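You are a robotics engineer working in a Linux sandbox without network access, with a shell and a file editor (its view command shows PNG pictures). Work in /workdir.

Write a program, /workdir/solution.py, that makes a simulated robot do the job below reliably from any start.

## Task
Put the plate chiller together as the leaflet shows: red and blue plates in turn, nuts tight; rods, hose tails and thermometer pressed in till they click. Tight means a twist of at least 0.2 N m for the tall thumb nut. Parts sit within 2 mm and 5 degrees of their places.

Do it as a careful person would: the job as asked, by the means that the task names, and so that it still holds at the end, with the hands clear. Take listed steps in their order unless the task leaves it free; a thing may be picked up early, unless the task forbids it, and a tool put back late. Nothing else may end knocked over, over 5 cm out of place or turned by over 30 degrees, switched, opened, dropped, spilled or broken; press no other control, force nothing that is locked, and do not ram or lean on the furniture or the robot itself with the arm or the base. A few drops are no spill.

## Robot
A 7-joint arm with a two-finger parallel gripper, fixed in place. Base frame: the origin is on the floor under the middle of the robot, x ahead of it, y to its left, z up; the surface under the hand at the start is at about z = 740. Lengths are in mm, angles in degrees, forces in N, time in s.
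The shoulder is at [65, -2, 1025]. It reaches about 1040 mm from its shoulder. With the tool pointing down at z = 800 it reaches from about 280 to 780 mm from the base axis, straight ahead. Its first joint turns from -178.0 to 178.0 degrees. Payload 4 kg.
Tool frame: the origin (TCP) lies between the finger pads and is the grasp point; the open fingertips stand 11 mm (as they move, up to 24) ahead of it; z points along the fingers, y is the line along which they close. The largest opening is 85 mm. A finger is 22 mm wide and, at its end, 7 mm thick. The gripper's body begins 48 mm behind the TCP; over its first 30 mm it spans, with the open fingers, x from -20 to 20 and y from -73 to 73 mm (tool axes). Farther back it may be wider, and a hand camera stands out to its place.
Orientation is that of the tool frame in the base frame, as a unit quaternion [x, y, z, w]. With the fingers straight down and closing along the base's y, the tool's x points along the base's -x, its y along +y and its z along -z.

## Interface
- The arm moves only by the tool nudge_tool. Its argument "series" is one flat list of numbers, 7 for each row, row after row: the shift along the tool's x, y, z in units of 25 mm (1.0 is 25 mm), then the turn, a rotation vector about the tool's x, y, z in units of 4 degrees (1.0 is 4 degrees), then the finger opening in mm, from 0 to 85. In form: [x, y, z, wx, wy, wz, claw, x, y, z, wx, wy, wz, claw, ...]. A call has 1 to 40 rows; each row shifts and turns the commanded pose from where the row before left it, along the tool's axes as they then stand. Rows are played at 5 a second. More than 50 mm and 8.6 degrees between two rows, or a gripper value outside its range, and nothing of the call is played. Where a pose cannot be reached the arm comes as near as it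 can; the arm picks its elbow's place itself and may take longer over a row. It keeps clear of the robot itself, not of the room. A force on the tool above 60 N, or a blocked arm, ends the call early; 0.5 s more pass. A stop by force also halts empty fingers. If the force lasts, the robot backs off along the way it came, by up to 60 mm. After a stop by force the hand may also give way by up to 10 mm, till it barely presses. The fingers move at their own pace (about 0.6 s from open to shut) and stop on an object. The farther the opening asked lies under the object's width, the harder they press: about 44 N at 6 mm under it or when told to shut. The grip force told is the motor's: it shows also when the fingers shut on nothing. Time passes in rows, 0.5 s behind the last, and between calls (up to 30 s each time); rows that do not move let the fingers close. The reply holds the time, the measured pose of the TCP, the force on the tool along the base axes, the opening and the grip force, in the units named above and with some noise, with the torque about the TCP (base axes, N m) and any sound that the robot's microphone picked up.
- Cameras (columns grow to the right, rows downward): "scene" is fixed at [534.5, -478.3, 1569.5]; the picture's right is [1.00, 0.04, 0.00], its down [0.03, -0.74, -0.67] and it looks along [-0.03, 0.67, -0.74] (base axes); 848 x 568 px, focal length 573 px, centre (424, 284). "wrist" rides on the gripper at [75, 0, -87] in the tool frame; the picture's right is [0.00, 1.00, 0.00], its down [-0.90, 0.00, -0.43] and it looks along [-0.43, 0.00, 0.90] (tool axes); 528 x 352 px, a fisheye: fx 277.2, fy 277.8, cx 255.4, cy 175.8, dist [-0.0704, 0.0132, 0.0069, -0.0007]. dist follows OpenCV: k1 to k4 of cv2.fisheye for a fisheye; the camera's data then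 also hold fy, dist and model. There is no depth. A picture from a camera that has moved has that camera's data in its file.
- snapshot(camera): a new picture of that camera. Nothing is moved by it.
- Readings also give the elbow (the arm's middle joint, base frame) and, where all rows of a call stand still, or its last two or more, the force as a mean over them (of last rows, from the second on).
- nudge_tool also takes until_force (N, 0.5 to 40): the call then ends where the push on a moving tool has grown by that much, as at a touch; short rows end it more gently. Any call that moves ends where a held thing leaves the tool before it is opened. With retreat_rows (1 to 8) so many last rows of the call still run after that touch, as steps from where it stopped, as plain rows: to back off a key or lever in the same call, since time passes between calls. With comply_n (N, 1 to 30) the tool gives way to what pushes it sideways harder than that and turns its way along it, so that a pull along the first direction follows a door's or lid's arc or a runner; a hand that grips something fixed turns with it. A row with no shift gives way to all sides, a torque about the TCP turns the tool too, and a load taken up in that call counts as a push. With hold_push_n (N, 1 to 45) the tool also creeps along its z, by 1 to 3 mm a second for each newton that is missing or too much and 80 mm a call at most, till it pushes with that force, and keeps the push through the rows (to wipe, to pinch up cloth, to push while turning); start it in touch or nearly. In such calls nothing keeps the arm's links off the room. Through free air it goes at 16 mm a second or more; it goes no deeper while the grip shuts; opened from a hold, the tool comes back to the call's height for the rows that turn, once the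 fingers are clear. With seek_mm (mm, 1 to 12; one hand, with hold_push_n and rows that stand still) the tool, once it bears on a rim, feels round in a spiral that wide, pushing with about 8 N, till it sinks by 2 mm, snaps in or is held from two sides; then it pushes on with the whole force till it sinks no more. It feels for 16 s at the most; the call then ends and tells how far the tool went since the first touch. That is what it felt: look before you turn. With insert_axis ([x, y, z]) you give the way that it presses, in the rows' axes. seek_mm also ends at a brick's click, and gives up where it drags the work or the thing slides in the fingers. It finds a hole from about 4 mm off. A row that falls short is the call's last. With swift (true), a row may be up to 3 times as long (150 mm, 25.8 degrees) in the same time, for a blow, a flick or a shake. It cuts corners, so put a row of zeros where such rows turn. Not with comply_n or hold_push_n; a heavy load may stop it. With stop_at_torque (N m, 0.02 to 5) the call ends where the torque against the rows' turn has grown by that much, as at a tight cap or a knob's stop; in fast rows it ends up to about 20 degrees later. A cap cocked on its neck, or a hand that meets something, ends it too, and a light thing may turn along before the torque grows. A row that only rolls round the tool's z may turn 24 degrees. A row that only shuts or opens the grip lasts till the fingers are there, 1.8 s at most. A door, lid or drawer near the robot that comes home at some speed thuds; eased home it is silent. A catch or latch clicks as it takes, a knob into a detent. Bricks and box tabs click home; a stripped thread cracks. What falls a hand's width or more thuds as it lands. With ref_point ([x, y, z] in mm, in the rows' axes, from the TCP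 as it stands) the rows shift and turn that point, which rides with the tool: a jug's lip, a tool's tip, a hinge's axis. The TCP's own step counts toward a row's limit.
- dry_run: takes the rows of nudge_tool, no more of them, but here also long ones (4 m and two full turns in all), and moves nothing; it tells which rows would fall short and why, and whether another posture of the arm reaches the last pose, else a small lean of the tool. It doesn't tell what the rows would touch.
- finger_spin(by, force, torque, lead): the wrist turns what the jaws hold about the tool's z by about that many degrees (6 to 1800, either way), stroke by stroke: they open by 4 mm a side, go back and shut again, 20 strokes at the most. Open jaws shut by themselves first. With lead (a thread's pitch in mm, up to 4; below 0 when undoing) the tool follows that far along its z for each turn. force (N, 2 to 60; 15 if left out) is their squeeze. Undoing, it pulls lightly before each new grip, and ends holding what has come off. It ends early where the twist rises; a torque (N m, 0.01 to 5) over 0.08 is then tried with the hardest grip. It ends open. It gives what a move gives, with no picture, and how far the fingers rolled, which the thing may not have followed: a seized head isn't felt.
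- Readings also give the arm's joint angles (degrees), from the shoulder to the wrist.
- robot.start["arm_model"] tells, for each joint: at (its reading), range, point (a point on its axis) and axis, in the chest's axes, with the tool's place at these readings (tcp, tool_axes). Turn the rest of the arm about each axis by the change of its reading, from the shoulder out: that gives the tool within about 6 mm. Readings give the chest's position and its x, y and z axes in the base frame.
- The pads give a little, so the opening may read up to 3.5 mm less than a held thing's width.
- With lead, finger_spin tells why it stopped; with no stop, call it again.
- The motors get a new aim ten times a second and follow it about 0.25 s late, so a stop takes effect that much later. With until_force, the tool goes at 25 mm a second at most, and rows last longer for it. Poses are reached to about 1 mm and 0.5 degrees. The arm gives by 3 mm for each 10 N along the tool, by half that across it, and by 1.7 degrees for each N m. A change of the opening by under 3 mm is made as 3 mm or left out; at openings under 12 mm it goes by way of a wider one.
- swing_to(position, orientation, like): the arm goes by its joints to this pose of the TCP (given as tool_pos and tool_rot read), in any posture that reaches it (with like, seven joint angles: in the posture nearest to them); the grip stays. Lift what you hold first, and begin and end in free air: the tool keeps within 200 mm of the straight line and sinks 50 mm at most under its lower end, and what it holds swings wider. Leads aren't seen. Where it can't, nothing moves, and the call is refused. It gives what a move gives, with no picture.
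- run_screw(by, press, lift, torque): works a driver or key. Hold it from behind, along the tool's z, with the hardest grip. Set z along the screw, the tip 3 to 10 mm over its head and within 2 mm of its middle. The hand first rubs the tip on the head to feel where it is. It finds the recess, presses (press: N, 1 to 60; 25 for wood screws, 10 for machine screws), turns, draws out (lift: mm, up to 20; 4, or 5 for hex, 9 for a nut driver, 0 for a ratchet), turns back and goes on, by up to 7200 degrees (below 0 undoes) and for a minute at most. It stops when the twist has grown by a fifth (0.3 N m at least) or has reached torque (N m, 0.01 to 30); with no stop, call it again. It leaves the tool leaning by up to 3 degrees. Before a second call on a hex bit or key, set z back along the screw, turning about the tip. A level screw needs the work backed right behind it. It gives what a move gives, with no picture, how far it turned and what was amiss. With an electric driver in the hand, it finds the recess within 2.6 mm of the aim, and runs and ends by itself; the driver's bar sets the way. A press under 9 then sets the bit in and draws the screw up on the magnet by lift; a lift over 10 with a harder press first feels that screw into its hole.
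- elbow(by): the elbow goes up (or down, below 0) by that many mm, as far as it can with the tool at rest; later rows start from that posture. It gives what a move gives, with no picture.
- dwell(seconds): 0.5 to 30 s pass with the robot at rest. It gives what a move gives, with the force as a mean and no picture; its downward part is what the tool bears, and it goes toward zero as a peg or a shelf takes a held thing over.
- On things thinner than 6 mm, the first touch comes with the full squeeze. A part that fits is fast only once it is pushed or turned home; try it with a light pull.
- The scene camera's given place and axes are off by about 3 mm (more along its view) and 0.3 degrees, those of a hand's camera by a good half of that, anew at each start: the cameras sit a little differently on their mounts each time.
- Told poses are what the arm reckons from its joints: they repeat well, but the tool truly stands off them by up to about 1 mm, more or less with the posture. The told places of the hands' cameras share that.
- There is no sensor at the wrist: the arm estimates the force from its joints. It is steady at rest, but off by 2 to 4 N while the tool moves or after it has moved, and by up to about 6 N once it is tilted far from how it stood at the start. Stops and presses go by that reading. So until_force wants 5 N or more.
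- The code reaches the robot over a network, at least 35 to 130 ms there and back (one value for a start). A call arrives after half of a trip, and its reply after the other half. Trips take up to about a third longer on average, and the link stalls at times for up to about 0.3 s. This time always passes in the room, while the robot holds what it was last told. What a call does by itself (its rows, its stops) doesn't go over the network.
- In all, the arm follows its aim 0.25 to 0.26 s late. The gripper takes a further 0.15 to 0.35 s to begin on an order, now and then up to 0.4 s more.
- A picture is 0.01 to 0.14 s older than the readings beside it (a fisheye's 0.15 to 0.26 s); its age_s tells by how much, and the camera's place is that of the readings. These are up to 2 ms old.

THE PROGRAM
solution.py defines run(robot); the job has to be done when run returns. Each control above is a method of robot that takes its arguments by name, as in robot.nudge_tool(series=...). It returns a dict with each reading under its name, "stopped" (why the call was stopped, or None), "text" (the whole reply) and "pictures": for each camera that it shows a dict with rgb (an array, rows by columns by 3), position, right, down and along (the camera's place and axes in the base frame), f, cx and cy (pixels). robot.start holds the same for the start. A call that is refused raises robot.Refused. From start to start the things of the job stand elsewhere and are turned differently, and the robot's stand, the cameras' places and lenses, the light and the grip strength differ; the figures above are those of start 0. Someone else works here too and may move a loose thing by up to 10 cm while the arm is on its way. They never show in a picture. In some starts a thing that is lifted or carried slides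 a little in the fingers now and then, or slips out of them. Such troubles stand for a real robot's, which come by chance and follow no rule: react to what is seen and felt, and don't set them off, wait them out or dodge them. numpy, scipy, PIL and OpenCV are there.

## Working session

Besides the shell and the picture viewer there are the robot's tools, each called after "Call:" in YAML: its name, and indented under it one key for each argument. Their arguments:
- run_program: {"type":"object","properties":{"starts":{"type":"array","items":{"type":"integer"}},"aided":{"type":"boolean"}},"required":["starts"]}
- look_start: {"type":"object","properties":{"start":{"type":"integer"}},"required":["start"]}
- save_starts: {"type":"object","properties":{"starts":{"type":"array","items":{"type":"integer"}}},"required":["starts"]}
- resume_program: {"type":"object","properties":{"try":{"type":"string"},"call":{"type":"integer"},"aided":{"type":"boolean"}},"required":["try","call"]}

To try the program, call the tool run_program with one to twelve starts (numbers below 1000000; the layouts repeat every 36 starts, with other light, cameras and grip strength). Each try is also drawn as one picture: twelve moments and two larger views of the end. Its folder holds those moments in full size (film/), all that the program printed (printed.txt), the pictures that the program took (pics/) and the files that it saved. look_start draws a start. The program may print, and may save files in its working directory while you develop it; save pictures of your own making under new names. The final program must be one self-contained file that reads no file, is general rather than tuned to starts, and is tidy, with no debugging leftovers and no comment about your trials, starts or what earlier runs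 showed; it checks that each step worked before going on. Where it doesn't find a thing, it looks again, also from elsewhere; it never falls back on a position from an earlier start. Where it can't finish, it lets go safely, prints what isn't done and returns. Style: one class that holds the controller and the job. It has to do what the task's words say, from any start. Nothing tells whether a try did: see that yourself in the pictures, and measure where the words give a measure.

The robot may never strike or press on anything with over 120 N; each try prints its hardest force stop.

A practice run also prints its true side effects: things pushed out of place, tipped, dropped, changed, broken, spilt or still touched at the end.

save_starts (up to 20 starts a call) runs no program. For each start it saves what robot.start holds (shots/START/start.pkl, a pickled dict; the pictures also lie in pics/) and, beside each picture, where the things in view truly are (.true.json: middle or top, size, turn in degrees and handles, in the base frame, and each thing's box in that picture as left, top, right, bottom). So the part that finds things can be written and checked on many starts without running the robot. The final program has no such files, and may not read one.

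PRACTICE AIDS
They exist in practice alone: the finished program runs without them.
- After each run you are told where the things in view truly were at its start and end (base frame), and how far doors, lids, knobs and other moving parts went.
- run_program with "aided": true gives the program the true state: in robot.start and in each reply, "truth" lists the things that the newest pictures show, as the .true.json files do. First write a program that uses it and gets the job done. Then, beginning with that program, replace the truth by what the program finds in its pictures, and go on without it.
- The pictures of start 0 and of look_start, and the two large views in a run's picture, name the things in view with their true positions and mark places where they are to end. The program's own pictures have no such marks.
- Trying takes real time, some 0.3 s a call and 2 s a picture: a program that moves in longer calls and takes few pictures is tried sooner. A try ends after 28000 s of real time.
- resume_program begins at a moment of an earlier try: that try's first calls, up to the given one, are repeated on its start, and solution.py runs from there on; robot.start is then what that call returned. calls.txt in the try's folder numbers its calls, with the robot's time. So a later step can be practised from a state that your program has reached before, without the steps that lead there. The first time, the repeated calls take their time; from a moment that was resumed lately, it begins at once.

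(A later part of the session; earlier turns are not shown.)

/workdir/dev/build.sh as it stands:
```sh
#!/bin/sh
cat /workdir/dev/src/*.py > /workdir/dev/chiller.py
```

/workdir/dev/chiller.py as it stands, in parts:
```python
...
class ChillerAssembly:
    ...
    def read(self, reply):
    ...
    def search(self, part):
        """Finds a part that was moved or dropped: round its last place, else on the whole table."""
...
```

```bash
cd /workdir; cat dev/src/20_init.py
```

```text
class ChillerAssembly:
    """The controller and the job. A step that goes amiss raises RuntimeError and is then tried again."""

    def __init__(self, robot):
        self.robot = robot
        points = robot.start['arm_model']['point']
        self.shoulder = np.array(robot.start['chest position']) + [*points[0][:2], points[1][2]]
        self.mount = np.zeros(6)
        self.table_colour = self.table_outline = self.table_axis = self.table_sector = None
        self.parts = []
        self.base = self.block = self.cover = self.seat = None
        self.held = self.held_at = self.held_axes = self.first_hold = None
        self.clicked = False
        self.failed_grips, self.idle_twists = [], []
        self.read(robot.start)
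        self.aim, self.aim_axes, self.claw = self.pos, self.axes, 85.0

    # ---- Moving

    def read(self, reply):
        self.reply = reply
        self.pos = np.array(reply['tool_pos'], float)
        self.axes = Rotation.from_quat(reply['tool_rot']).as_matrix()
        self.joints = np.array(reply['joint angles'], float)
        self.opening = reply['opening']
        self.stopped = reply.get('stopped')
        self.clicked |= any(line.startswith('heard') and ('snap' in line or 'click' in line)
                            for line in reply.get('text', '').splitlines())
        if self.held is not None:
            self.held.pos, self.held.axes = self.pos + self.axes @ self.held_at, self.axes @ self.held_axes

    def hold(self, part):
        """Notes how the part sits in the hand."""
        self.held, self.held_at, self.held_axes = part, (part.pos - self.pos) @ self.axes, self.axes.T @ part.axes

    def send(self, rows, **options):
        """Plays the rows; tells whether they ran to their end."""
        before = self.opening
        for first in range(0, len(rows), 40):
            self.read(self.robot.nudge_tool(series=[float(v) for row in rows[first:first + 40] for v in row], **options))
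            if self.held is not None and ('left the tool' in (self.stopped or '') or self.opening < 0.6 * before):
                lost, self.held = self.held, None
                lost.seen = False
                self.aim, self.aim_axes = self.pos, self.axes
                raise RuntimeError(f'the {name_of(lost.kind, lost.colour)} slipped out of the fingers')
            if self.stopped:
                return False
        return True

    def glide(self, poses, step=40.0, **options):
        """Goes through the poses in straight lines; tells whether it got to the last one unstopped."""
        rows, pos, axes = [], self.aim, self.aim_axes
        for next_pos, next_axes in poses:
            shift, twist = next_pos - pos, turn_vector(axes.T @ next_axes)
            count = int(max(1, np.ceil(np.linalg.norm(shift) / step), np.ceil(np.linalg.norm(twist) / 8)))
            rows += [[*(shift @ axes @ turn(twist * i / count)) / count / 25, *twist / count / 4, self.claw]
                     for i in range(count)]
            pos, axes = next_pos, next_axes
        if self.send(rows, **options):
            self.aim, self.aim_axes = pos, axes
            if np.linalg.norm(self.pos - pos) < 4 and np.linalg.norm(turn_vector(self.axes.T @ axes)) < 1.5:
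                return True
        elif len(poses) == 1 and 'line' in self.reply['text']:
            way = unit(pos - self.aim)
            self.aim = self.aim + way * ((self.pos - self.aim) @ way)
            return False
        self.aim, self.aim_axes = self.pos, self.axes
        return False

    def move(self, pos, axes=None, step=30.0):
        """Goes straight to a pose in free air; after a push it takes more than one go."""
        pose = np.array(pos, float), self.aim_axes if axes is None else axes
        for _ in range(4):
            if self.glide([pose], step):
                return
            if self.stopped:
                break
        raise RuntimeError('the hand did not get where it was sent')

    def feel(self, pos, force=7.0, step=5.0, axes=None):
        """Goes straight towards a place, but no farther than a touch; tells how far it stayed from it."""
        way = unit(pos - self.aim)
        self.glide([(pos, self.aim_axes if axes is None else axes)], step, until_force=force)
        return (pos - self.pos) @ way

    def press(self, force, rows=8, **options):
        self.send([[0] * 6 + [self.claw]] * rows, hold_push_n=force, **options)
        self.aim, self.aim_axes = self.pos, self.axes

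    def roll(self, angle, **options):
        """Turns the tool about its z, clockwise seen from behind; tells whether it got all the way."""
        count = int(max(1, np.ceil(abs(angle) / 24)))
        ran = self.send([[0, 0, 0, 0, 0, angle / count / 4, self.claw]] * count, **options)
        self.aim_axes = self.aim_axes @ turn([0, 0, angle])
        if options or np.linalg.norm(turn_vector(self.axes.T @ self.aim_axes)) > 4:
            self.aim, self.aim_axes = self.pos, self.axes
        return ran

    def jaws(self, opening):
        self.held, self.claw = None, float(np.clip(opening, 0, 85))
        self.send([[0] * 6 + [self.claw]] * 2)

    def posture(self, pos, axes):
        """Joint angles that reach the pose with the elbow up and some room to spare, or None."""
        wrist = pos - WRIST_TO_TCP * axes[:, 2] - self.shoulder
        span = np.linalg.norm(wrist)
        if not SHORTEST_SPAN <= span <= LONGEST_SPAN:
            return None
        bend = np.degrees(np.arccos((span ** 2 - UPPER_ARM ** 2 - FOREARM ** 2) / (2 * UPPER_ARM * FOREARM)))
        lean = angle_between(wrist, UP) - np.degrees(np.arccos((span ** 2 + UPPER_ARM ** 2 - FOREARM ** 2)
                                                               / (2 * UPPER_ARM * span)))
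        hand = (yawed(heading(wrist)) @ turn([0, lean + bend, 0])).T @ axes
        joints = np.array([heading(wrist), lean, 0, bend, -heading(hand[:, 2]), angle_between(hand[:, 2], UP),
                           heading(hand[2])])
        if abs(joints[4]) > 90 and joints[5] < 35:
            joints[4:] = wrap(joints[4] + 180), -joints[5], wrap(joints[6] + 180)
        return joints if abs(joints[4]) < 140 and joints[5] < 112 and abs(joints[6]) < 155 else None

    def workable(self, pos, axes):
        """The posture for a pose to work in, or None: off the robot's mast and the table's ends, where walls may stand."""
        spots = pos[:2] + np.array([[0, 0, -WRIST_TO_TCP - 65], CAMERA_AT, [0, 0, 0]]) @ axes[:2].T
        along, table = spots @ self.table_axis, self.table_outline @ self.table_axis
        inside = np.minimum(along - table.min(), table.max() - along) > [45, 35, 20]
        return self.posture(pos, axes) if inside.all() and level_distance(spots[0], MAST) > 150 else None

    def within_reach(self, pos, axes):
        """The nearest place on the same level that the arm's length allows."""
        wrist = pos - WRIST_TO_TCP * axes[:, 2] - self.shoulder
        out = np.hypot(*wrist[:2])
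        nearest, farthest = (np.sqrt(max(span ** 2 - wrist[2] ** 2, 0)) for span in (SHORTEST_SPAN + 1, LONGEST_SPAN - 1))
        return pos + unit(wrist * [1, 1, 0]) * (np.clip(out, nearest, farthest) - out)

    def eased(self, pos, axes):
        """The pose, drawn into reach and set more upright as far as the wrist needs."""
        for share in np.linspace(0, 1, 11):
            tool = turn(-share * lean_of(axes)) @ axes
            if self.posture(self.within_reach(pos, tool), tool) is not None:
                return self.within_reach(pos, tool), tool
        return self.within_reach(pos, axes), axes

    def rise(self, height=CARRY_HEIGHT + 25):
        self.move(*self.eased(np.r_[self.aim[:2], max(self.aim[2], height)], self.aim_axes), step=20)

    def room(self, pos, axes, opening, load=None, ignore=()):
        """The least gap from the hand, and a load given in the tool frame, to the things; below 0 at the table."""
        points = hand_points(pos, axes, opening)
        if points[:, 2].min() < TABLE + 1.2:
            return -1.0
        if load is not None:
            points = np.r_[points, load @ axes.T + pos]
        least = 100.0
        low = points[points[:, 2] < TABLE + 140]
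        for part in self.parts:
            if part is self.held or any(part is other for other in ignore):
                continue
            if part.kind == 'leaflet':
                least = min(least, gap(points, part).min() - 8)
            elif len(low) and level_distance(part.pos, pos) < (450 if part.kind in BOXES else 280):
                least = min(least, gap(low, part).min())
        return least

    def load(self):
        return None if self.held is None else (surface(self.held) - self.pos) @ self.axes

    def route(self, start, end, height, pull):
        """Poses on an arc round the arm's column at that height, drawn in by pull in the middle."""
        def described(pos, axes):
            wrist = pos - WRIST_TO_TCP * axes[:, 2] - self.shoulder
            own = yawed(-heading(wrist)) @ axes
            return np.array([heading(wrist), np.hypot(*wrist[:2]), pos[2], *lean_of(own),
                             heading(turn(-lean_of(own)) @ own[:, 0])])

        first, last = (described(*self.eased(np.r_[pos[:2], max(pos[2], height)], axes)) for pos, axes in (start, end))
        change = last - first
        count = int(max(2, np.linalg.norm(end[0] - start[0]) / 30, pull / 10, abs(change[0]) / 4, abs(change[6]) / 10,
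                        np.linalg.norm(change[3:6]) / 7))
        poses = []
        for share in np.linspace(0, 1, count + 1):
            azimuth, out, z, *lean, twist = first + share * change
            axes = yawed(azimuth) @ turn(lean) @ facing(twist)
            pos = self.shoulder + yawed(azimuth) @ [out - pull * np.sin(np.pi * share), 0, 0] + WRIST_TO_TCP * axes[:, 2]
            poses.append(self.eased(np.r_[pos[:2], z], axes))
        return poses

    def travel(self, pos, axes, claw=None, floor=CARRY_HEIGHT):
        """Up, round the column and down to a pose, with hand and load over the floor's height and clear of things."""
        if self.joints[1] < -30 or abs(self.joints[2]) > 25 or abs(self.joints[4]) > 110:
            raised = self.eased(np.r_[self.aim[:2], max(self.aim[2], TABLE + 160)], self.aim_axes)
            self.glide([raised], 20)
            self.swing(*raised)
        start, load = (self.aim, self.aim_axes), self.load()
        wide = self.opening if claw is None else max(self.opening, claw)
        body = np.concatenate(hand_pieces(round(wide)) + ([] if load is None else [load]))
        lowest = floor - min((body @ tool.T)[:, 2].min() for tool in (self.aim_axes, axes))
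        for rise, pull in sorted(product(range(0, 300, 20), (0, 60, 120)), key=sum):
            poses = self.route(start, (pos, axes), lowest + rise, pull)
            ends = min(self.room(*poses[0], wide, load), self.room(*poses[-1], wide, load))
            if all(self.room(*pose, wide, load) >= min(14, max(ends - 2, 4)) for pose in poses):
                break
        else:
            raise RuntimeError('there is no free way for the hand')
        if np.linalg.norm(poses[0][0] - self.aim) > 1 and claw is not None and claw != self.claw:
            self.move(*poses.pop(0))
        self.claw = self.claw if claw is None else float(np.clip(claw, 0, 85))
        poses += [(pos, axes)] * (1 + (np.linalg.norm(poses[-1][0] - pos) > 1))
        if not self.glide(poses):
            if self.stopped:
                raise RuntimeError('the hand met something on its way')
            above = self.eased(np.r_[pos[:2], max(pos[2], lowest + rise + 60)], axes)
            self.glide([self.eased(np.r_[self.aim[:2], max(self.aim[2], above[0][2])], self.aim_axes)])
            self.swing(*above)
            self.move(pos, axes)

    def tool_at(self, joints):
        upper = yawed(joints[0]) @ turn([0, joints[1], 0])
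        fore = upper @ yawed(-joints[2]) @ turn([0, joints[3], 0])
        axes = fore @ yawed(-joints[4]) @ turn([0, joints[5], 0]) @ yawed(180 - joints[6])
        return self.shoulder + UPPER_ARM * upper[:, 2] + FOREARM * fore[:, 2] + WRIST_TO_TCP * axes[:, 2], axes

    def swing_once(self, pos, axes, joints):
        """Goes to a pose by the joints, into the posture nearest to these; tells whether the robot took the order."""
        try:
            self.read(self.robot.swing_to(position=pos.tolist(), like=joints.tolist(),
                                          orientation=Rotation.from_matrix(axes).as_quat().tolist()))
        except self.robot.Refused:
            return False
        self.aim, self.aim_axes = (self.pos, self.axes) if self.stopped else (pos, axes)
        return True

    def swing(self, pos, axes):
        """Goes to a pose with the elbow up: in one swing, or else in short ones with the upper arm raised on the way."""
        joints = self.posture(pos, axes)
        if joints is None or self.swing_once(pos, axes, joints):
            return
        shares = np.linspace(0, 1, 5 + int(abs(joints - self.joints).max() / 40))[1:-1]
        for lift in range(10, 90, 10):
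            steps = [self.joints + share * (joints - self.joints) - lift * np.eye(7)[1] for share in shares]
            if all(self.room(*self.tool_at(step), 85, self.load()) > 50 and self.tool_at(step)[0][2] > TABLE + 200
                   for step in steps):
                for step in steps:
                    self.swing_once(*self.tool_at(step), step)
                self.swing_once(pos, axes, joints)
                return
```

```bash
cd /workdir; cat dev/src/50_grip.py
```

```text
    # ---- Gripping

    def rated(self, part, pos, axes, width, cost, give=4.0, racked=False, bite=0.0):
        """The grip at that pose with the opening to come with, or None where there is no room or reach for it."""
        joints = self.workable(pos, axes) if axes[2, 2] < -0.49 else None
        if (joints is None or self.posture(self.within_reach(pos - 55 * axes[:, 2], axes), axes) is None
                or gap(hand_points(pos, axes, width + 1), part).min() < -1.5):
            return None
        ignore = [part] + [other for other in self.parts if other.kind == 'rack' and racked]
        need, ways = 1.5 + part.misses, []
        for spare in (3.5,) if racked else (16, 10, 7):
            room = self.room(pos, axes, width + spare, ignore=ignore)
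            if room > need:
                room = min([room, self.room(pos, axes, width, ignore=ignore)]
                           + [self.room(pos - back * axes[:, 2], axes, width + spare, ignore=ignore) for back in (20, 45, 70)])
            if room > need:
                ways.append((min(room, spare / 2) + spare / 10, room, spare))
            if room > 5:
                break
        if not ways:
            return None
        _, room, spare = max(ways)
        cost += 0.6 * max(0, 10 - room) + 0.5 * (16 - spare)
        cost += abs(joints[6]) / 50 + abs(joints[4]) / 40 + max(0, 30 - joints[5]) / 8
        cost += sum(8 for failed in self.failed_grips
                    if np.linalg.norm(failed.pos - pos) < 10 and np.linalg.norm(turn_vector(failed.axes.T @ axes)) < 13)
        return SimpleNamespace(pos=pos, axes=axes, width=width, opening=width + spare, cost=cost, give=give, racked=racked,
                               bite=bite)

    def end_grips(self, part):
        """Grips from the part's upper end, with which it can be put in its place; the best first."""
        width, deepest, shallowest, most = END_GRIPS[part.kind]
        slanted = [(slant, 0) for slant in (-8, 8, -16, 16) if abs(slant) <= most]
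        shifted = [(0, shift) for shift in (-8, 8, -16, 16) if part.kind == 'plate']
        grips, racked = [], part.kind == 'plate' and abs(part.pos[2] - RACK_TOP) < 2.5 and part.axes[2, 2] > 0.997
        for ways in ([(0, 0)], slanted + shifted) if part.axes[2, 2] > 0.3 else ():
            for turned, (slant, shift) in product(range(0, 360, 180 if part.kind == 'plate' else 15), ways):
                axes = part.axes @ facing(turned, slant)
                for tips in np.arange(deepest, shallowest + 0.1, 2):
                    pos = point_of(part, shift, 0, tips + 8) - axes[:, 2] * (fingertip(width) - 8)
                    cost = tips - deepest + abs(slant + shift) / 4 + (part.kind == 'cover') * abs(wrap(turned, 180)) / 5
                    grip = self.rated(part, pos, axes, width, cost, racked=racked, bite=-tips)
                    if grip is not None:
                        grips.append(grip)
                        break
            if any(part.kind != 'plate' or grip.bite > 2 for grip in grips):
                break
        return sorted(grips, key=lambda grip: grip.cost)

    def side_grips(self, part, least_slant=0):
        """Grips across a round part that close level, with the fingers upright or leaning; the best first."""
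        level = abs(part.axes[2, 2]) > 0.98
        yaws = range(0, 360, 30) if level else heading(part.axes[:, 2]) + np.array([0, 180])
        leans = (-50, -45, -30, 0, 30, 45, 55, 60) if level else range(-50, 61, 5)
        grips, lowest = [], surface(part)[:, 2].min()
        for (rank, (width, along)), yaw, lean in product(enumerate(SIDE_GRIPS[part.kind][:2]), yaws, leans):
            place, axes = point_of(part, 0, 0, along), facing(yaw, lean)
            if abs(slant_in(axes, part)) < least_slant:
                continue
            sin, cos = np.sin(np.radians(abs(lean))), np.cos(np.radians(lean))
            deepest = min(place[2] - lowest - 1.8, width / 2 + 3, 17)
            for depth in np.geomspace(deepest, min(0.7 * deepest, 2.5), 3):
                across = max(0, 11 - depth / (sin + cos)) * min(1, abs(lean) / 30)
                pos = place - axes @ [-np.sign(lean) * across, 0, fingertip(width) - (depth - (11 - across) * sin) / cos]
                grip = self.rated(part, pos, axes, width, abs(lean) / 10 + 2 * (deepest - depth) + 5 * rank)
                if grip is not None:
                    grips.append(grip)
                    break
        return sorted(grips, key=lambda grip: grip.cost)

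    def cramped_grips(self, part):
        """Steep grips on a part that lies close to other things, the best first; also along a tail, by its collar's crown."""
        grips, lowest = [], surface(part)[:, 2].min()
        for flip, lean, x in product((0, 180), (0, -12, 12), (0, -4, 4, -8, 8)):
            for (width, along), y in product(SIDE_GRIPS[part.kind], (0, -2, 2)):
                place, axes = point_of(part, 0, 0, along), facing(heading(part.axes[:, 2]) + flip, lean)
                depth = min(place[2] - lowest - 1.8, width / 2 + 3, 17) - (11 + x * np.sign(lean)) * abs(lean) / 57
                cost = abs(x) / 3 + abs(y) + abs(lean) / 5 + abs(along - 21) / 10
                pos = place - axes @ [x, y, fingertip(width) - depth]
                grips.append(self.rated(part, pos, axes, width, cost))
            if part.kind == 'tail':
                axes = part.axes @ turn([90, 0, 0])
                axes = turn(axes[:, 1] * (lean + np.degrees(np.arctan2(-axes[2, 0], -axes[2, 2])))) @ axes @ yawed(flip)
                pos = point_of(part, 0, 0, 20) - axes @ [0.75 * x, 0, fingertip(16) + 5.5]
                grips.append(self.rated(part, pos, axes, 16, 5 + 4 * part.misses + abs(x) / 4 + abs(lean) / 5))
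        return sorted(filter(None, grips), key=lambda grip: grip.cost)

    def rough_grips(self, part):
        """Steep grips that close on a small part from any side, and may turn it; the best first."""
        grips, points = [], surface(part)
        for yaw, lean, shift, depth in product(range(0, 360, 15), (0, -15, 15), (0, -8, 8), (4, -8)):
            axes = facing(yaw, lean)
            tips = centre(part) + axes @ [shift, 0, depth]
            x, y, z = ((points - tips) @ axes).T
            between = y[(abs(x) < 11) & (z < -2)]
            if len(between) > 6 and np.ptp(between) < 55:
                width, pos = np.ptp(between), tips + axes[:, 1] * (between.min() + between.max()) / 2
                cost = abs(lean) / 5 + abs(shift) / 3 + width / 5 - depth
                grips.append(self.rated(part, pos - fingertip(width) * axes[:, 2], axes, width, cost, width - 1))
        return sorted(filter(None, grips), key=lambda grip: grip.cost)

    def face_grips(self, plate):
        """Grips on the faces of a plate that stands on edge or leans steeply, which set it upright; the best first."""
        up, across = plate.axes[:, 1] * np.sign(plate.axes[2, 1]), unit(np.cross(UP, plate.axes[:, 0]))
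        down, grips = np.cross(across, plate.axes[:, 0]), []
        for side, shift, depth in product((1, -1), (0, -12, 12, -24, 24), (18, 13, 8)) if up @ down < -0.35 else ():
            axes = np.stack([side * np.cross(across, down), side * across, down], 1)
            slope = min(depth / -(up @ down), 40)
            width = 4 + slope * abs(up @ across)
            pos = point_of(plate, shift, 0, 2) + (28 - slope / 2) * up - down * (slope / 2 * (up @ down) + fingertip(width))
            grips.append(self.rated(plate, pos, axes, width, abs(shift) / 4 + 18 - depth, width - 1))
        return sorted(filter(None, grips), key=lambda grip: grip.cost)

    def edge_grips(self, plate, leans=range(-45, 46, 15), shifts=(0, -25, 25, -50, 50, -70, 70)):
        """Grips on the long edges of a plate that lies anyhow, also aslant and off its middle; the best first."""
        grips, (length, width, _) = [], plate.axes.T
        closings = [width, unit(np.cross(UP, length))] if abs(width[2]) > 0.05 else [width]
        for across, side, lean, shift in product(closings, (1, -1), leans, shifts):
            way = turn(lean * across) @ unit(across * across[2] - UP)
            axes = np.stack([side * np.cross(across, way), side * across, way], 1)
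            under = np.cross(length, across) * np.sign(np.cross(length, across) @ way)
            corner = [11 * np.sign(np.round(under @ axes[:, 0], 2)), 0, fingertip(PLATE_WIDTH)]
            rolled = 28 * abs(width @ under)
            for depth in (12, 8, 4, 0.6):
                pos = point_of(plate, shift, 0, 2.1) + (depth + rolled) * under - axes @ corner
                cost = 12 - depth + (abs(lean) + abs(shift) + 2 * rolled) / 6
                grip = self.rated(plate, pos, axes, PLATE_WIDTH, cost, 55 if rolled > 1 else 4, bite=depth - 2.1)
                if grip is not None and ((surface(plate) - pos) @ way).min() > -46:
                    grips.append(grip)
                    break
        return sorted(grips, key=lambda grip: grip.cost)

    def flipping_grips(self, plate):
        """Grips at one end of an upside-down plate with the fingers leaning towards the other; the best first."""
        if plate.axes[2, 2] < 0.97:
            return []
        grips = self.edge_grips(plate, (-45,), (-65,)) + self.edge_grips(plate, (45,), (65,))
        return sorted(grips, key=lambda grip: grip.cost)

    def working_grips(self, part):
        """Grips with which the part can be put in its place, the best first; a lying rod is taken aslant."""
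        grips = [] if part.kind == 'back' else self.end_grips(part)
        if part.kind == 'rod' and not grips:
            return self.side_grips(part, 128)
        return grips

    def take(self, part, grip):
        """Comes up to the part, looks once more from close by, grips it and lifts it."""
        way = grip.axes[:, 2]
        local = (surface(part) - grip.pos) @ grip.axes
        back = fingertip(grip.width) - local[abs(local[:, 0]) < 25, 2].min() + 12
        on_part = (grip.pos - part.pos) @ part.axes, part.axes.T @ grip.axes
        by_edges = grip.width == PLATE_WIDTH
        self.failed_grips.append(grip)
        self.travel(*self.eased(grip.pos - way * (back + 22), grip.axes), 66 if grip.racked else grip.opening)
        short = self.feel(self.within_reach(grip.pos - way * back, grip.axes), axes=grip.axes)
        edge_on = part.kind in PLATES and not by_edges
        if short > 3 or not (self.confirm(part, self.look()) or edge_on or part.stays):
            part.seen = False
            raise RuntimeError(f'the {name_of(part.kind, part.colour)} is not where it was')
        pos, axes = point_of(part, *on_part[0]), part.axes @ on_part[1]
        self.move(pos - way * (back - 4), axes)
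        if grip.racked:
            self.feel(pos + max(0, RACK_TOP - 2.5 - pos[2] + fingertip(grip.width)) * UP)
            self.jaws(grip.opening)
        under = hand_points(pos, axes, grip.width)[:, 2].min() - surface(part)[:, 2].min()
        flat = grip.bite < 2 if by_edges else part.kind == 'rod' and 0 < under < 3
        short = self.feel(pos - 5 * UP, 5.0, 3.0) - 5 if flat else self.feel(pos)
        past_middle = fingertip(grip.width) - (centre(part) - pos) @ way
        if short > (3 if flat else grip.bite + 1 if by_edges else np.clip(past_middle - 3, 3, 6)):
            part.seen, part.misses = False, part.misses + 1
            raise RuntimeError(f'the fingers met something beside the {name_of(part.kind, part.colour)}')
        self.jaws(0)
        if not grip.width - grip.give < self.opening < (20.5 if part.kind == 'tail' and grip.width < 18 else grip.width + 2.5):
            part.seen, part.misses = False, part.misses + 1
            self.jaws(grip.opening)
            raise RuntimeError(f'the fingers missed the {name_of(part.kind, part.colour)}')
        self.centre_in_jaws(part, pos + (fingertip(grip.width) - 8) * axes[:, 2])
        part.misses, part.searches, part.stays = 0, 0, False
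        self.failed_grips.clear()
        self.move(*self.eased(self.aim + 20 * UP, self.aim_axes), step=10)

    def centre_in_jaws(self, part, hub):
        """The closing jaws bring that point of the part to their middle, and the part square to their pads."""
        across = self.axes[:, 1]
        axis = part.axes[:, 2 if part.kind not in PLATES or self.opening < 20 else 1]
        if abs(axis @ across) > 0.7 or part.kind in PLATES:
            goal = across * np.sign(axis @ across)
        else:
            goal, hub = axis - across * (axis @ across), part.pos + axis * ((hub - part.pos) @ axis)
        rotation = turn(turn_between(axis, goal))
        part.pos = hub + rotation @ (part.pos - hub) - across * ((hub - self.pos) @ across)
        part.axes = rotation @ part.axes
        self.hold(part)
        self.first_hold = self.held_at, self.held_axes

    def free_spots(self, part):
        """Bare places on the table where the arm works well and the part has not been set down yet; the nearest first."""
        spots = self.shoulder * [1, 1, 0] + np.array(list(product(range(-700, 701, 25), range(-700, 701, 25), [TABLE + 6])))
        out = np.hypot(*(spots - self.shoulder)[:, :2].T)
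        spots = spots[(out > 300) & (out < 700)]
        border = np.float32(self.table_outline)
        spots = spots[[cv2.pointPolygonTest(border, (float(x), float(y)), True) > 65 for x, y, _ in spots]]
        for other in self.parts:
            if other is not part:
                spots = spots[gap(spots, other) > (70 if other.kind == 'leaflet' else 38)]
            if other.kind == 'leaflet':
                spots = spots[(spots - other.pos) @ other.axes[:, 1] < 0]
        spots = [spot for spot in spots if all(level_distance(spot, place) > 40 for place in part.set_downs)]
        return sorted(spots, key=lambda spot: level_distance(spot, part.pos))[:120]

    def turning_ways(self, part):
        """Grips, each with a tilt of the tool at which to set the part down again; the best first."""
        def kept(grips):
            return [(grip.cost + 20, grip, np.degrees(np.arcsin(grip.axes[2, 0]))) for grip in grips[:3]]

        grips, ways = self.side_grips(part), kept(self.cramped_grips(part)) if part.axes[2, 2] > -0.98 else []
        for rank, tilt in enumerate(SET_DOWN_TILTS[part.kind]):
            tilting = [(grip.cost + abs(lean) / 10 + 18 * rank, grip, lean)
                       for grip, side in product(grips, (1, -1) if tilt else (1,))
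                       for lean in [wrap(side * (180 - tilt) - slant_in(grip.axes, part))] if -50.5 < lean < 60.5]
            for width in {grip.width for grip in grips}:
                ways += sorted((way for way in tilting if way[1].width == width), key=lambda way: way[0])[:5]
        ways = sorted(ways or kept(self.rough_grips(part)), key=lambda way: way[0])
        return [(grip, [0, lean, 0]) for _, grip, lean in ways]

    def set_down_poses(self, part, grip, tilt, spots):
        """The tool's poses, with room and reach, from which the part is let go on the table; each with the part's pose."""
        at, held_axes = (part.pos - grip.pos) @ grip.axes, grip.axes.T @ part.axes
        load, large = (surface(part) - grip.pos) @ grip.axes, part.kind in BOXES
        for spot, turned in product(spots, (0, 30, -30, 60, -60, 90, -90, 135, -135, 180)):
            axes = facing(heading(grip.axes[:, 0]) + turned) @ turn(tilt)
            trial = resting(part.kind, spot, axes @ held_axes, TABLE, part.colour)
            pos = trial.pos - axes @ at
            fall = max(0, TABLE + 1.3 - hand_points(pos, axes, grip.width)[:, 2].min())
            if fall > (22 if large else 0.5 if trial.axes[2, 2] > 0.9 else 7):
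                return
            pos = pos + fall * UP
            joints = self.workable(pos, axes)
            if joints is not None and joints[3] < 128 and all(
                    self.room(pos + shift, axes, grip.width + 16, load) > 10
                    for shift in (0, 25 * UP, -40 * axes[:, 2])):
                yield pos, axes, at_rest(trial)

    def is_handy(self, part):
        """Whether a part that lies so, or a little nearer or farther, can be taken to be fitted, stood up or turned over."""
        def has_grips(trial):
            if part.kind == 'back':
                return self.flipping_grips(trial)
            return self.end_grips(trial) or (part.kind in ('rod', 'nut', 'tail') and part.axes[2, 2] > -0.5
                                             and self.side_grips(trial, 128))

        outwards = unit((part.pos - self.shoulder) * [1, 1, 0])
        return all(has_grips(thing(part.kind, part.pos + shift * outwards, part.axes)) for shift in (10, -10))

    def plan_turn(self, part, ways, patience=30):
        """Of so many usable ways, a grip and a pose to set the part down from, after which it is handy; or None."""
        spots, plans = self.free_spots(part), []
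        others, self.parts = self.parts, [other for other in self.parts if other is not part]
        try:
            for grip, tilt in ways:
                poses = list(islice(self.set_down_poses(part, grip, tilt, spots), 20)) if len(plans) < patience else []
                for pos, axes, trial in poses:
                    if self.is_handy(trial):
                        return grip, pos, axes
                plans += [(grip, pos, axes) for pos, axes, _ in poses[:1]]
        finally:
            self.parts = others
        return plans[0] if plans else None

    def turn_round(self, part):
        """Sets a part down elsewhere, stands it up or turns it over, to grip it anew; tells whether there was a way to."""
        if part.kind in PLATES:
            flips = self.flipping_grips(part) if part.kind == 'back' else []
            for grip in flips or sorted(self.edge_grips(part) + self.face_grips(part), key=lambda grip: grip.cost):
                self.take(part, grip)
                (self.turn_over if flips else self.put_aside)()
                return True
        elif part.kind != 'cover':
            plan = self.plan_turn(part, self.turning_ways(part))
            if plan:
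                self.take(part, plan[0])
                self.set_down(*plan[1:])
                return True
        return False

    def grip(self):
        return SimpleNamespace(pos=self.pos, axes=self.axes, width=self.opening)

    def put_aside(self):
        """Sets the held part down on a bare place: a plate that is held by its faces so that it tips over gasket up."""
        part, slant = self.held, slant_in(self.axes, self.held)
        leans = sorted([wrap(90 - slant), wrap(-90 - slant)], key=abs) if part.kind == 'rod' else [wrap(180 - slant)]
        tilts = [[0, lean, 0] for lean in (*np.clip(leans, -45, 55), 0, 30, -30)]
        if part.kind in PLATES and self.opening < 20:
            tilts.insert(0, [np.sign(self.held_axes[1, 2]) * (-42 if part.kind == 'plate' else 42), 0, 0])
        plan = self.plan_turn(part, [(self.grip(), tilt) for tilt in tilts], patience=1)
        self.set_down(*plan[1:] if plan else (np.r_[self.aim[:2], TABLE + 30], self.aim_axes))

    def turn_over(self):
        """Stands the held upside-down plate on its far end and lays it down the other way; it swivels between the pads."""
        def arc(length):
            """The tool's places as the hinge comes down round the plate's lower end."""
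            return [end - axes @ hinge + length * (np.cos(angle) * UP - np.sin(angle) * ahead)
                    for angle in np.radians(np.linspace(5, 82, 12))]

        back, side = self.held, np.sign(self.axes[2, 0])
        hinge = np.array([-9 * side, 0, fingertip(PLATE_WIDTH) - 2])
        hub, swivel = self.pos + self.axes @ hinge, turn(-85 * side * self.axes[:, 1])
        plate = thing('plate', hub + swivel @ (point_of(back, 0, 0, 4.2) - hub), swivel @ back.axes @ turn([180, 0, 0]))
        reach, back.set_downs = level_distance(back.pos, hub) + 91, []
        for pos, axes, lies in self.set_down_poses(plate, self.grip(), [0, -50 * side, 0], self.free_spots(back)):
            ahead = unit(axes[:, 2] * [1, 1, 0])
            end = np.r_[(pos + axes @ hinge + reach * ahead)[:2], TABLE]
            if all(self.workable(stop, axes) is not None and self.room(stop, axes, 72) > 10 for stop in arc(reach)):
                self.travel(self.within_reach(arc(reach)[0] + 25 * UP, axes), axes)
                reach += self.feel(arc(reach)[0] - 15 * UP, 6.0, 3.0) - 15
                self.glide([(stop, axes) for stop in arc(reach - 2)], 8, until_force=25)
                back.kind, back.pos, back.axes = lies.kind, lies.pos, lies.axes
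                self.release(back)
                back.seen = False
                return
        self.put_aside()

    def set_down(self, pos, axes):
        self.travel(self.within_reach(pos + 24 * UP, axes), axes, floor=TABLE + 20)
        self.feel(pos - 3 * UP, 5.0, 3.0)
        self.move(self.pos + 0.3 * UP)
        self.release(self.held)

    def release(self, part):
        self.jaws(self.opening + 16)
        self.move(self.within_reach(self.aim - 40 * self.aim_axes[:, 2], self.aim_axes), step=15)
        lies = at_rest(part)
        part.seen = angle_between(lies.axes[:, 2], part.axes[:, 2]) < 4
        part.pos, part.axes = lies.pos, lies.axes
        part.set_downs.append(centre(part))

    def draw_in(self, plates):
        """Slides plates that are out of reach along their rack, while the other plates still weigh the rack down."""
        def lacking(plate):
            return next((length for length in range(0, 300, 6)
                         if level_distance(plate.pos + length * inwards(plate), self.shoulder) < 718), 0)

        def inwards(plate):
            return plate.axes[:, 1] * np.sign(plate.axes[:, 1] @ (self.shoulder - plate.pos))

        far = [plate for plate in plates if level_distance(plate.pos, self.shoulder) > 722]
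        for plate in sorted(far, key=lacking):
            way = inwards(plate)
            ahead = [(other.pos - plate.pos) @ way - RACK_PITCH for other in plates
                     if (other.pos - plate.pos) @ way > 20 and abs((other.pos - plate.pos) @ plate.axes[:, 0]) < 170]
            length = min([max(map(lacking, far))] + ahead)
            if length > min(lacking(plate), 30) - 1:
                self.slide(plate, way, length)

    def slide(self, plate, way, length):
        """Pulls a plate along by its far edge, with fingers that lean outwards and rise a little."""
        if not self.confirm(plate, self.look_at(plate.pos)):
            plate.seen = False
            raise RuntimeError('the gasket plate is not where it was')
        ignore = [plate] + [part for part in self.parts if part.kind == 'rack' or part.kind == 'plate']
        for lean, side in product((15, 22, 29, 36, 42), (1, -1)):
            axes = facing(heading(-side * way), side * lean)
            touch = plate.pos - way * (28 + 5 * np.tan(np.radians(lean))) - 2.5 * UP - axes @ [-11 * side, 0, fingertip(60)]
            stops = [touch - 6 * way + 30 * UP, touch - 6 * way, touch + length * way + 2 * UP]
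            if all(self.workable(pos, axes) is not None and self.room(pos, axes, 60, ignore=ignore) > 5 for pos in stops):
                self.travel(stops[0], axes, 60)
                if self.feel(stops[1]) < 3:
                    plate.pos = plate.pos + way * max(0, length - self.feel(stops[2], 10.0, 5.0))
                self.move(self.aim - 4 * way + 8 * UP)
                self.move(self.aim + 30 * UP)
                return

    def loose(self, kind, colour):
        """The parts of that kind that are still to be fitted, looked for again where their place is in doubt."""
        parts = [part for part in self.parts
                 if name_of(part.kind) == name_of(kind) and colour in (None, part.colour) and not part.fixed]
        for part in parts:
            if not part.seen:
                self.search(part)
        return parts

    def fetch(self, kind, colour):
        """Ends with such a part in the hand, held so that it can be put in its place; what lies on the chiller first."""
        def on_chiller(part):
            return gap(surface(part) * [1, 1, 0] + (TABLE + 5) * UP, self.base).min() < 0

        def order(part):
            out = level_distance(part.pos, self.shoulder)
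            return not on_chiller(part), part is not turned, -out if kind == 'plate' else out

        turned = None
        for _ in range(6):
            loose = sorted(self.loose(kind, colour), key=order)
            if not loose:
                self.find_missing(kind, colour)
                continue
            if kind == 'plate':
                self.draw_in(loose)
            for group in [loose] if not on_chiller(loose[0]) else [loose[:1]] + [loose] * (kind != 'plate'):
                for part in group:
                    for grip in self.working_grips(part):
                        return self.take(part, grip)
                turned = next(filter(self.turn_round, group), None)
                if turned is not None:
                    break
            else:
                loose[0].seen, loose[0].misses = False, 0
                raise RuntimeError(f'there is no way to grip the {name_of(kind, loose[0].colour)}')
        raise RuntimeError(f'no {name_of(kind, colour)} could be taken')

    def find_missing(self, kind, colour):
        """Looks over the whole table, and on top of things, for a part that has not been seen yet."""
        for _, tint, count in (entry for entry in KIT if entry[0] == kind and colour in (None, entry[1])):
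            if sum(part.kind == kind and part.colour == tint for part in self.parts) < count:
                part = resting(kind, (self.block or self.base).pos, np.eye(3), TABLE - 60, tint)
                part.seen = False
                return self.search(part)
```

```bash
cd /workdir; sh dev/build.sh; awk 'length>130 {print FILENAME": "FNR": "length}' dev/src/*.py; awk 'length>120' dev/chiller.py | wc -l
cat > /tmp/unused.py <<'E'
import ast,sys,re
src=open('/workdir/dev/chiller.py').read()
t=ast.parse(src)
for f in ast.walk(t):
    if isinstance(f,ast.FunctionDef):
        st={};ld=set()
        for n in ast.walk(f):
            if isinstance(n,ast.Name):
                if isinstance(n.ctx,ast.Store): st.setdefault(n.id,n.lineno)
                else: ld.add(n.id)
        for a in f.args.args:
            if a.arg not in ld and a.arg!='self': print('arg',f.name,a.arg)
        for k,l in st.items():
            if k not in ld and k!='_': print('var',f.name,k,l)
        if len(re.findall(r'\b'+f.name+r'\b',src))<2: print('func',f.name)
for n in t.body:
    if isinstance(n,ast.Assign):
        for x in ast.walk(n.targets[0]):
            if isinstance(x,ast.Name) and len(re.findall(r'\b'+x.id+r'\b',src))<2: print('const',x.id)
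    if isinstance(n,(ast.Import,ast.ImportFrom)):
        for a in n.names:
            nm=a.asname or a.name
            if len(re.findall(r'\b'+nm+r'\b',src))<2: print('import',nm)
for a in set(re.findall(r'self\.(\w+)',src)):
    if len(re.findall(r'\.'+a+r'\b',src))<2 and not re.search(r'def '+a+r'\b',src): print('attr',a)
E
python3 /tmp/unused.py; grep -n "#" dev/chiller.py | cut -c1-150; grep -n "open(\|print(\|pickle\|truth" dev/chiller.py
```

```text
dev/src/10_head.py: 356: 131
dev/src/30_see.py: 203: 133
48
func __init__
21:# The kit, in each part's own frame: mm, z up from its lower end. "cover" is the pressure plate,
22:# "back" a gasket plate that lies upside down, "foot" the sheet on which the leaflet stands.
33:# How deep the parts that click go into their holes; a rod's wrong end stays higher than this over its seat.
35:# Degrees of one stroke on a nut and till a nut meets the pressure plate; the twist that counts as tight.
39:# Boxes: x, y, half length, half width, bottom, top.
50:# Round pieces: x, y, bottom, top, radius.
59:# Holes and painted circles: x, y, z, radius, the shade that is stronger inside.
70:# How a part can lie: the tilt of its z, and the place along z that shows best from above.
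76:# Least score of the shape seen from above, and least share of its lines, for a part to count as seen.
81:# Gripped along its z: the width there, the deepest and the shallowest place for the fingertips, the most slant.
84:# Gripped from aside: the width and the place along z, the best first.
87:# Tilts at which a part may be set down to be gripped anew, the most helpful first.
89:# How far a held part may be from where it is thought: along and about x, y and z.
95:# The shade that gives a lost part away, where it is not the part's colour; the things that show the same shade, and those
96:# on which a finer test tells the two apart.
417:    # ---- Moving
644:    # ---- Seeing
953:    # ---- Looking about
1274:    # ---- Gripping
1694:    # ---- Putting together
1018:            print('Not seen so far:', ', '.join(missing))
1906:                print(f'Trying again: {problem}.')
1995:            print('The plate chiller is put together.')
1997:            print(f'Stopped: {problem}. Not done:', ', '.join(name for name, _ in steps))
2001:            print(f'The hand could not be cleared: {problem}.')
```

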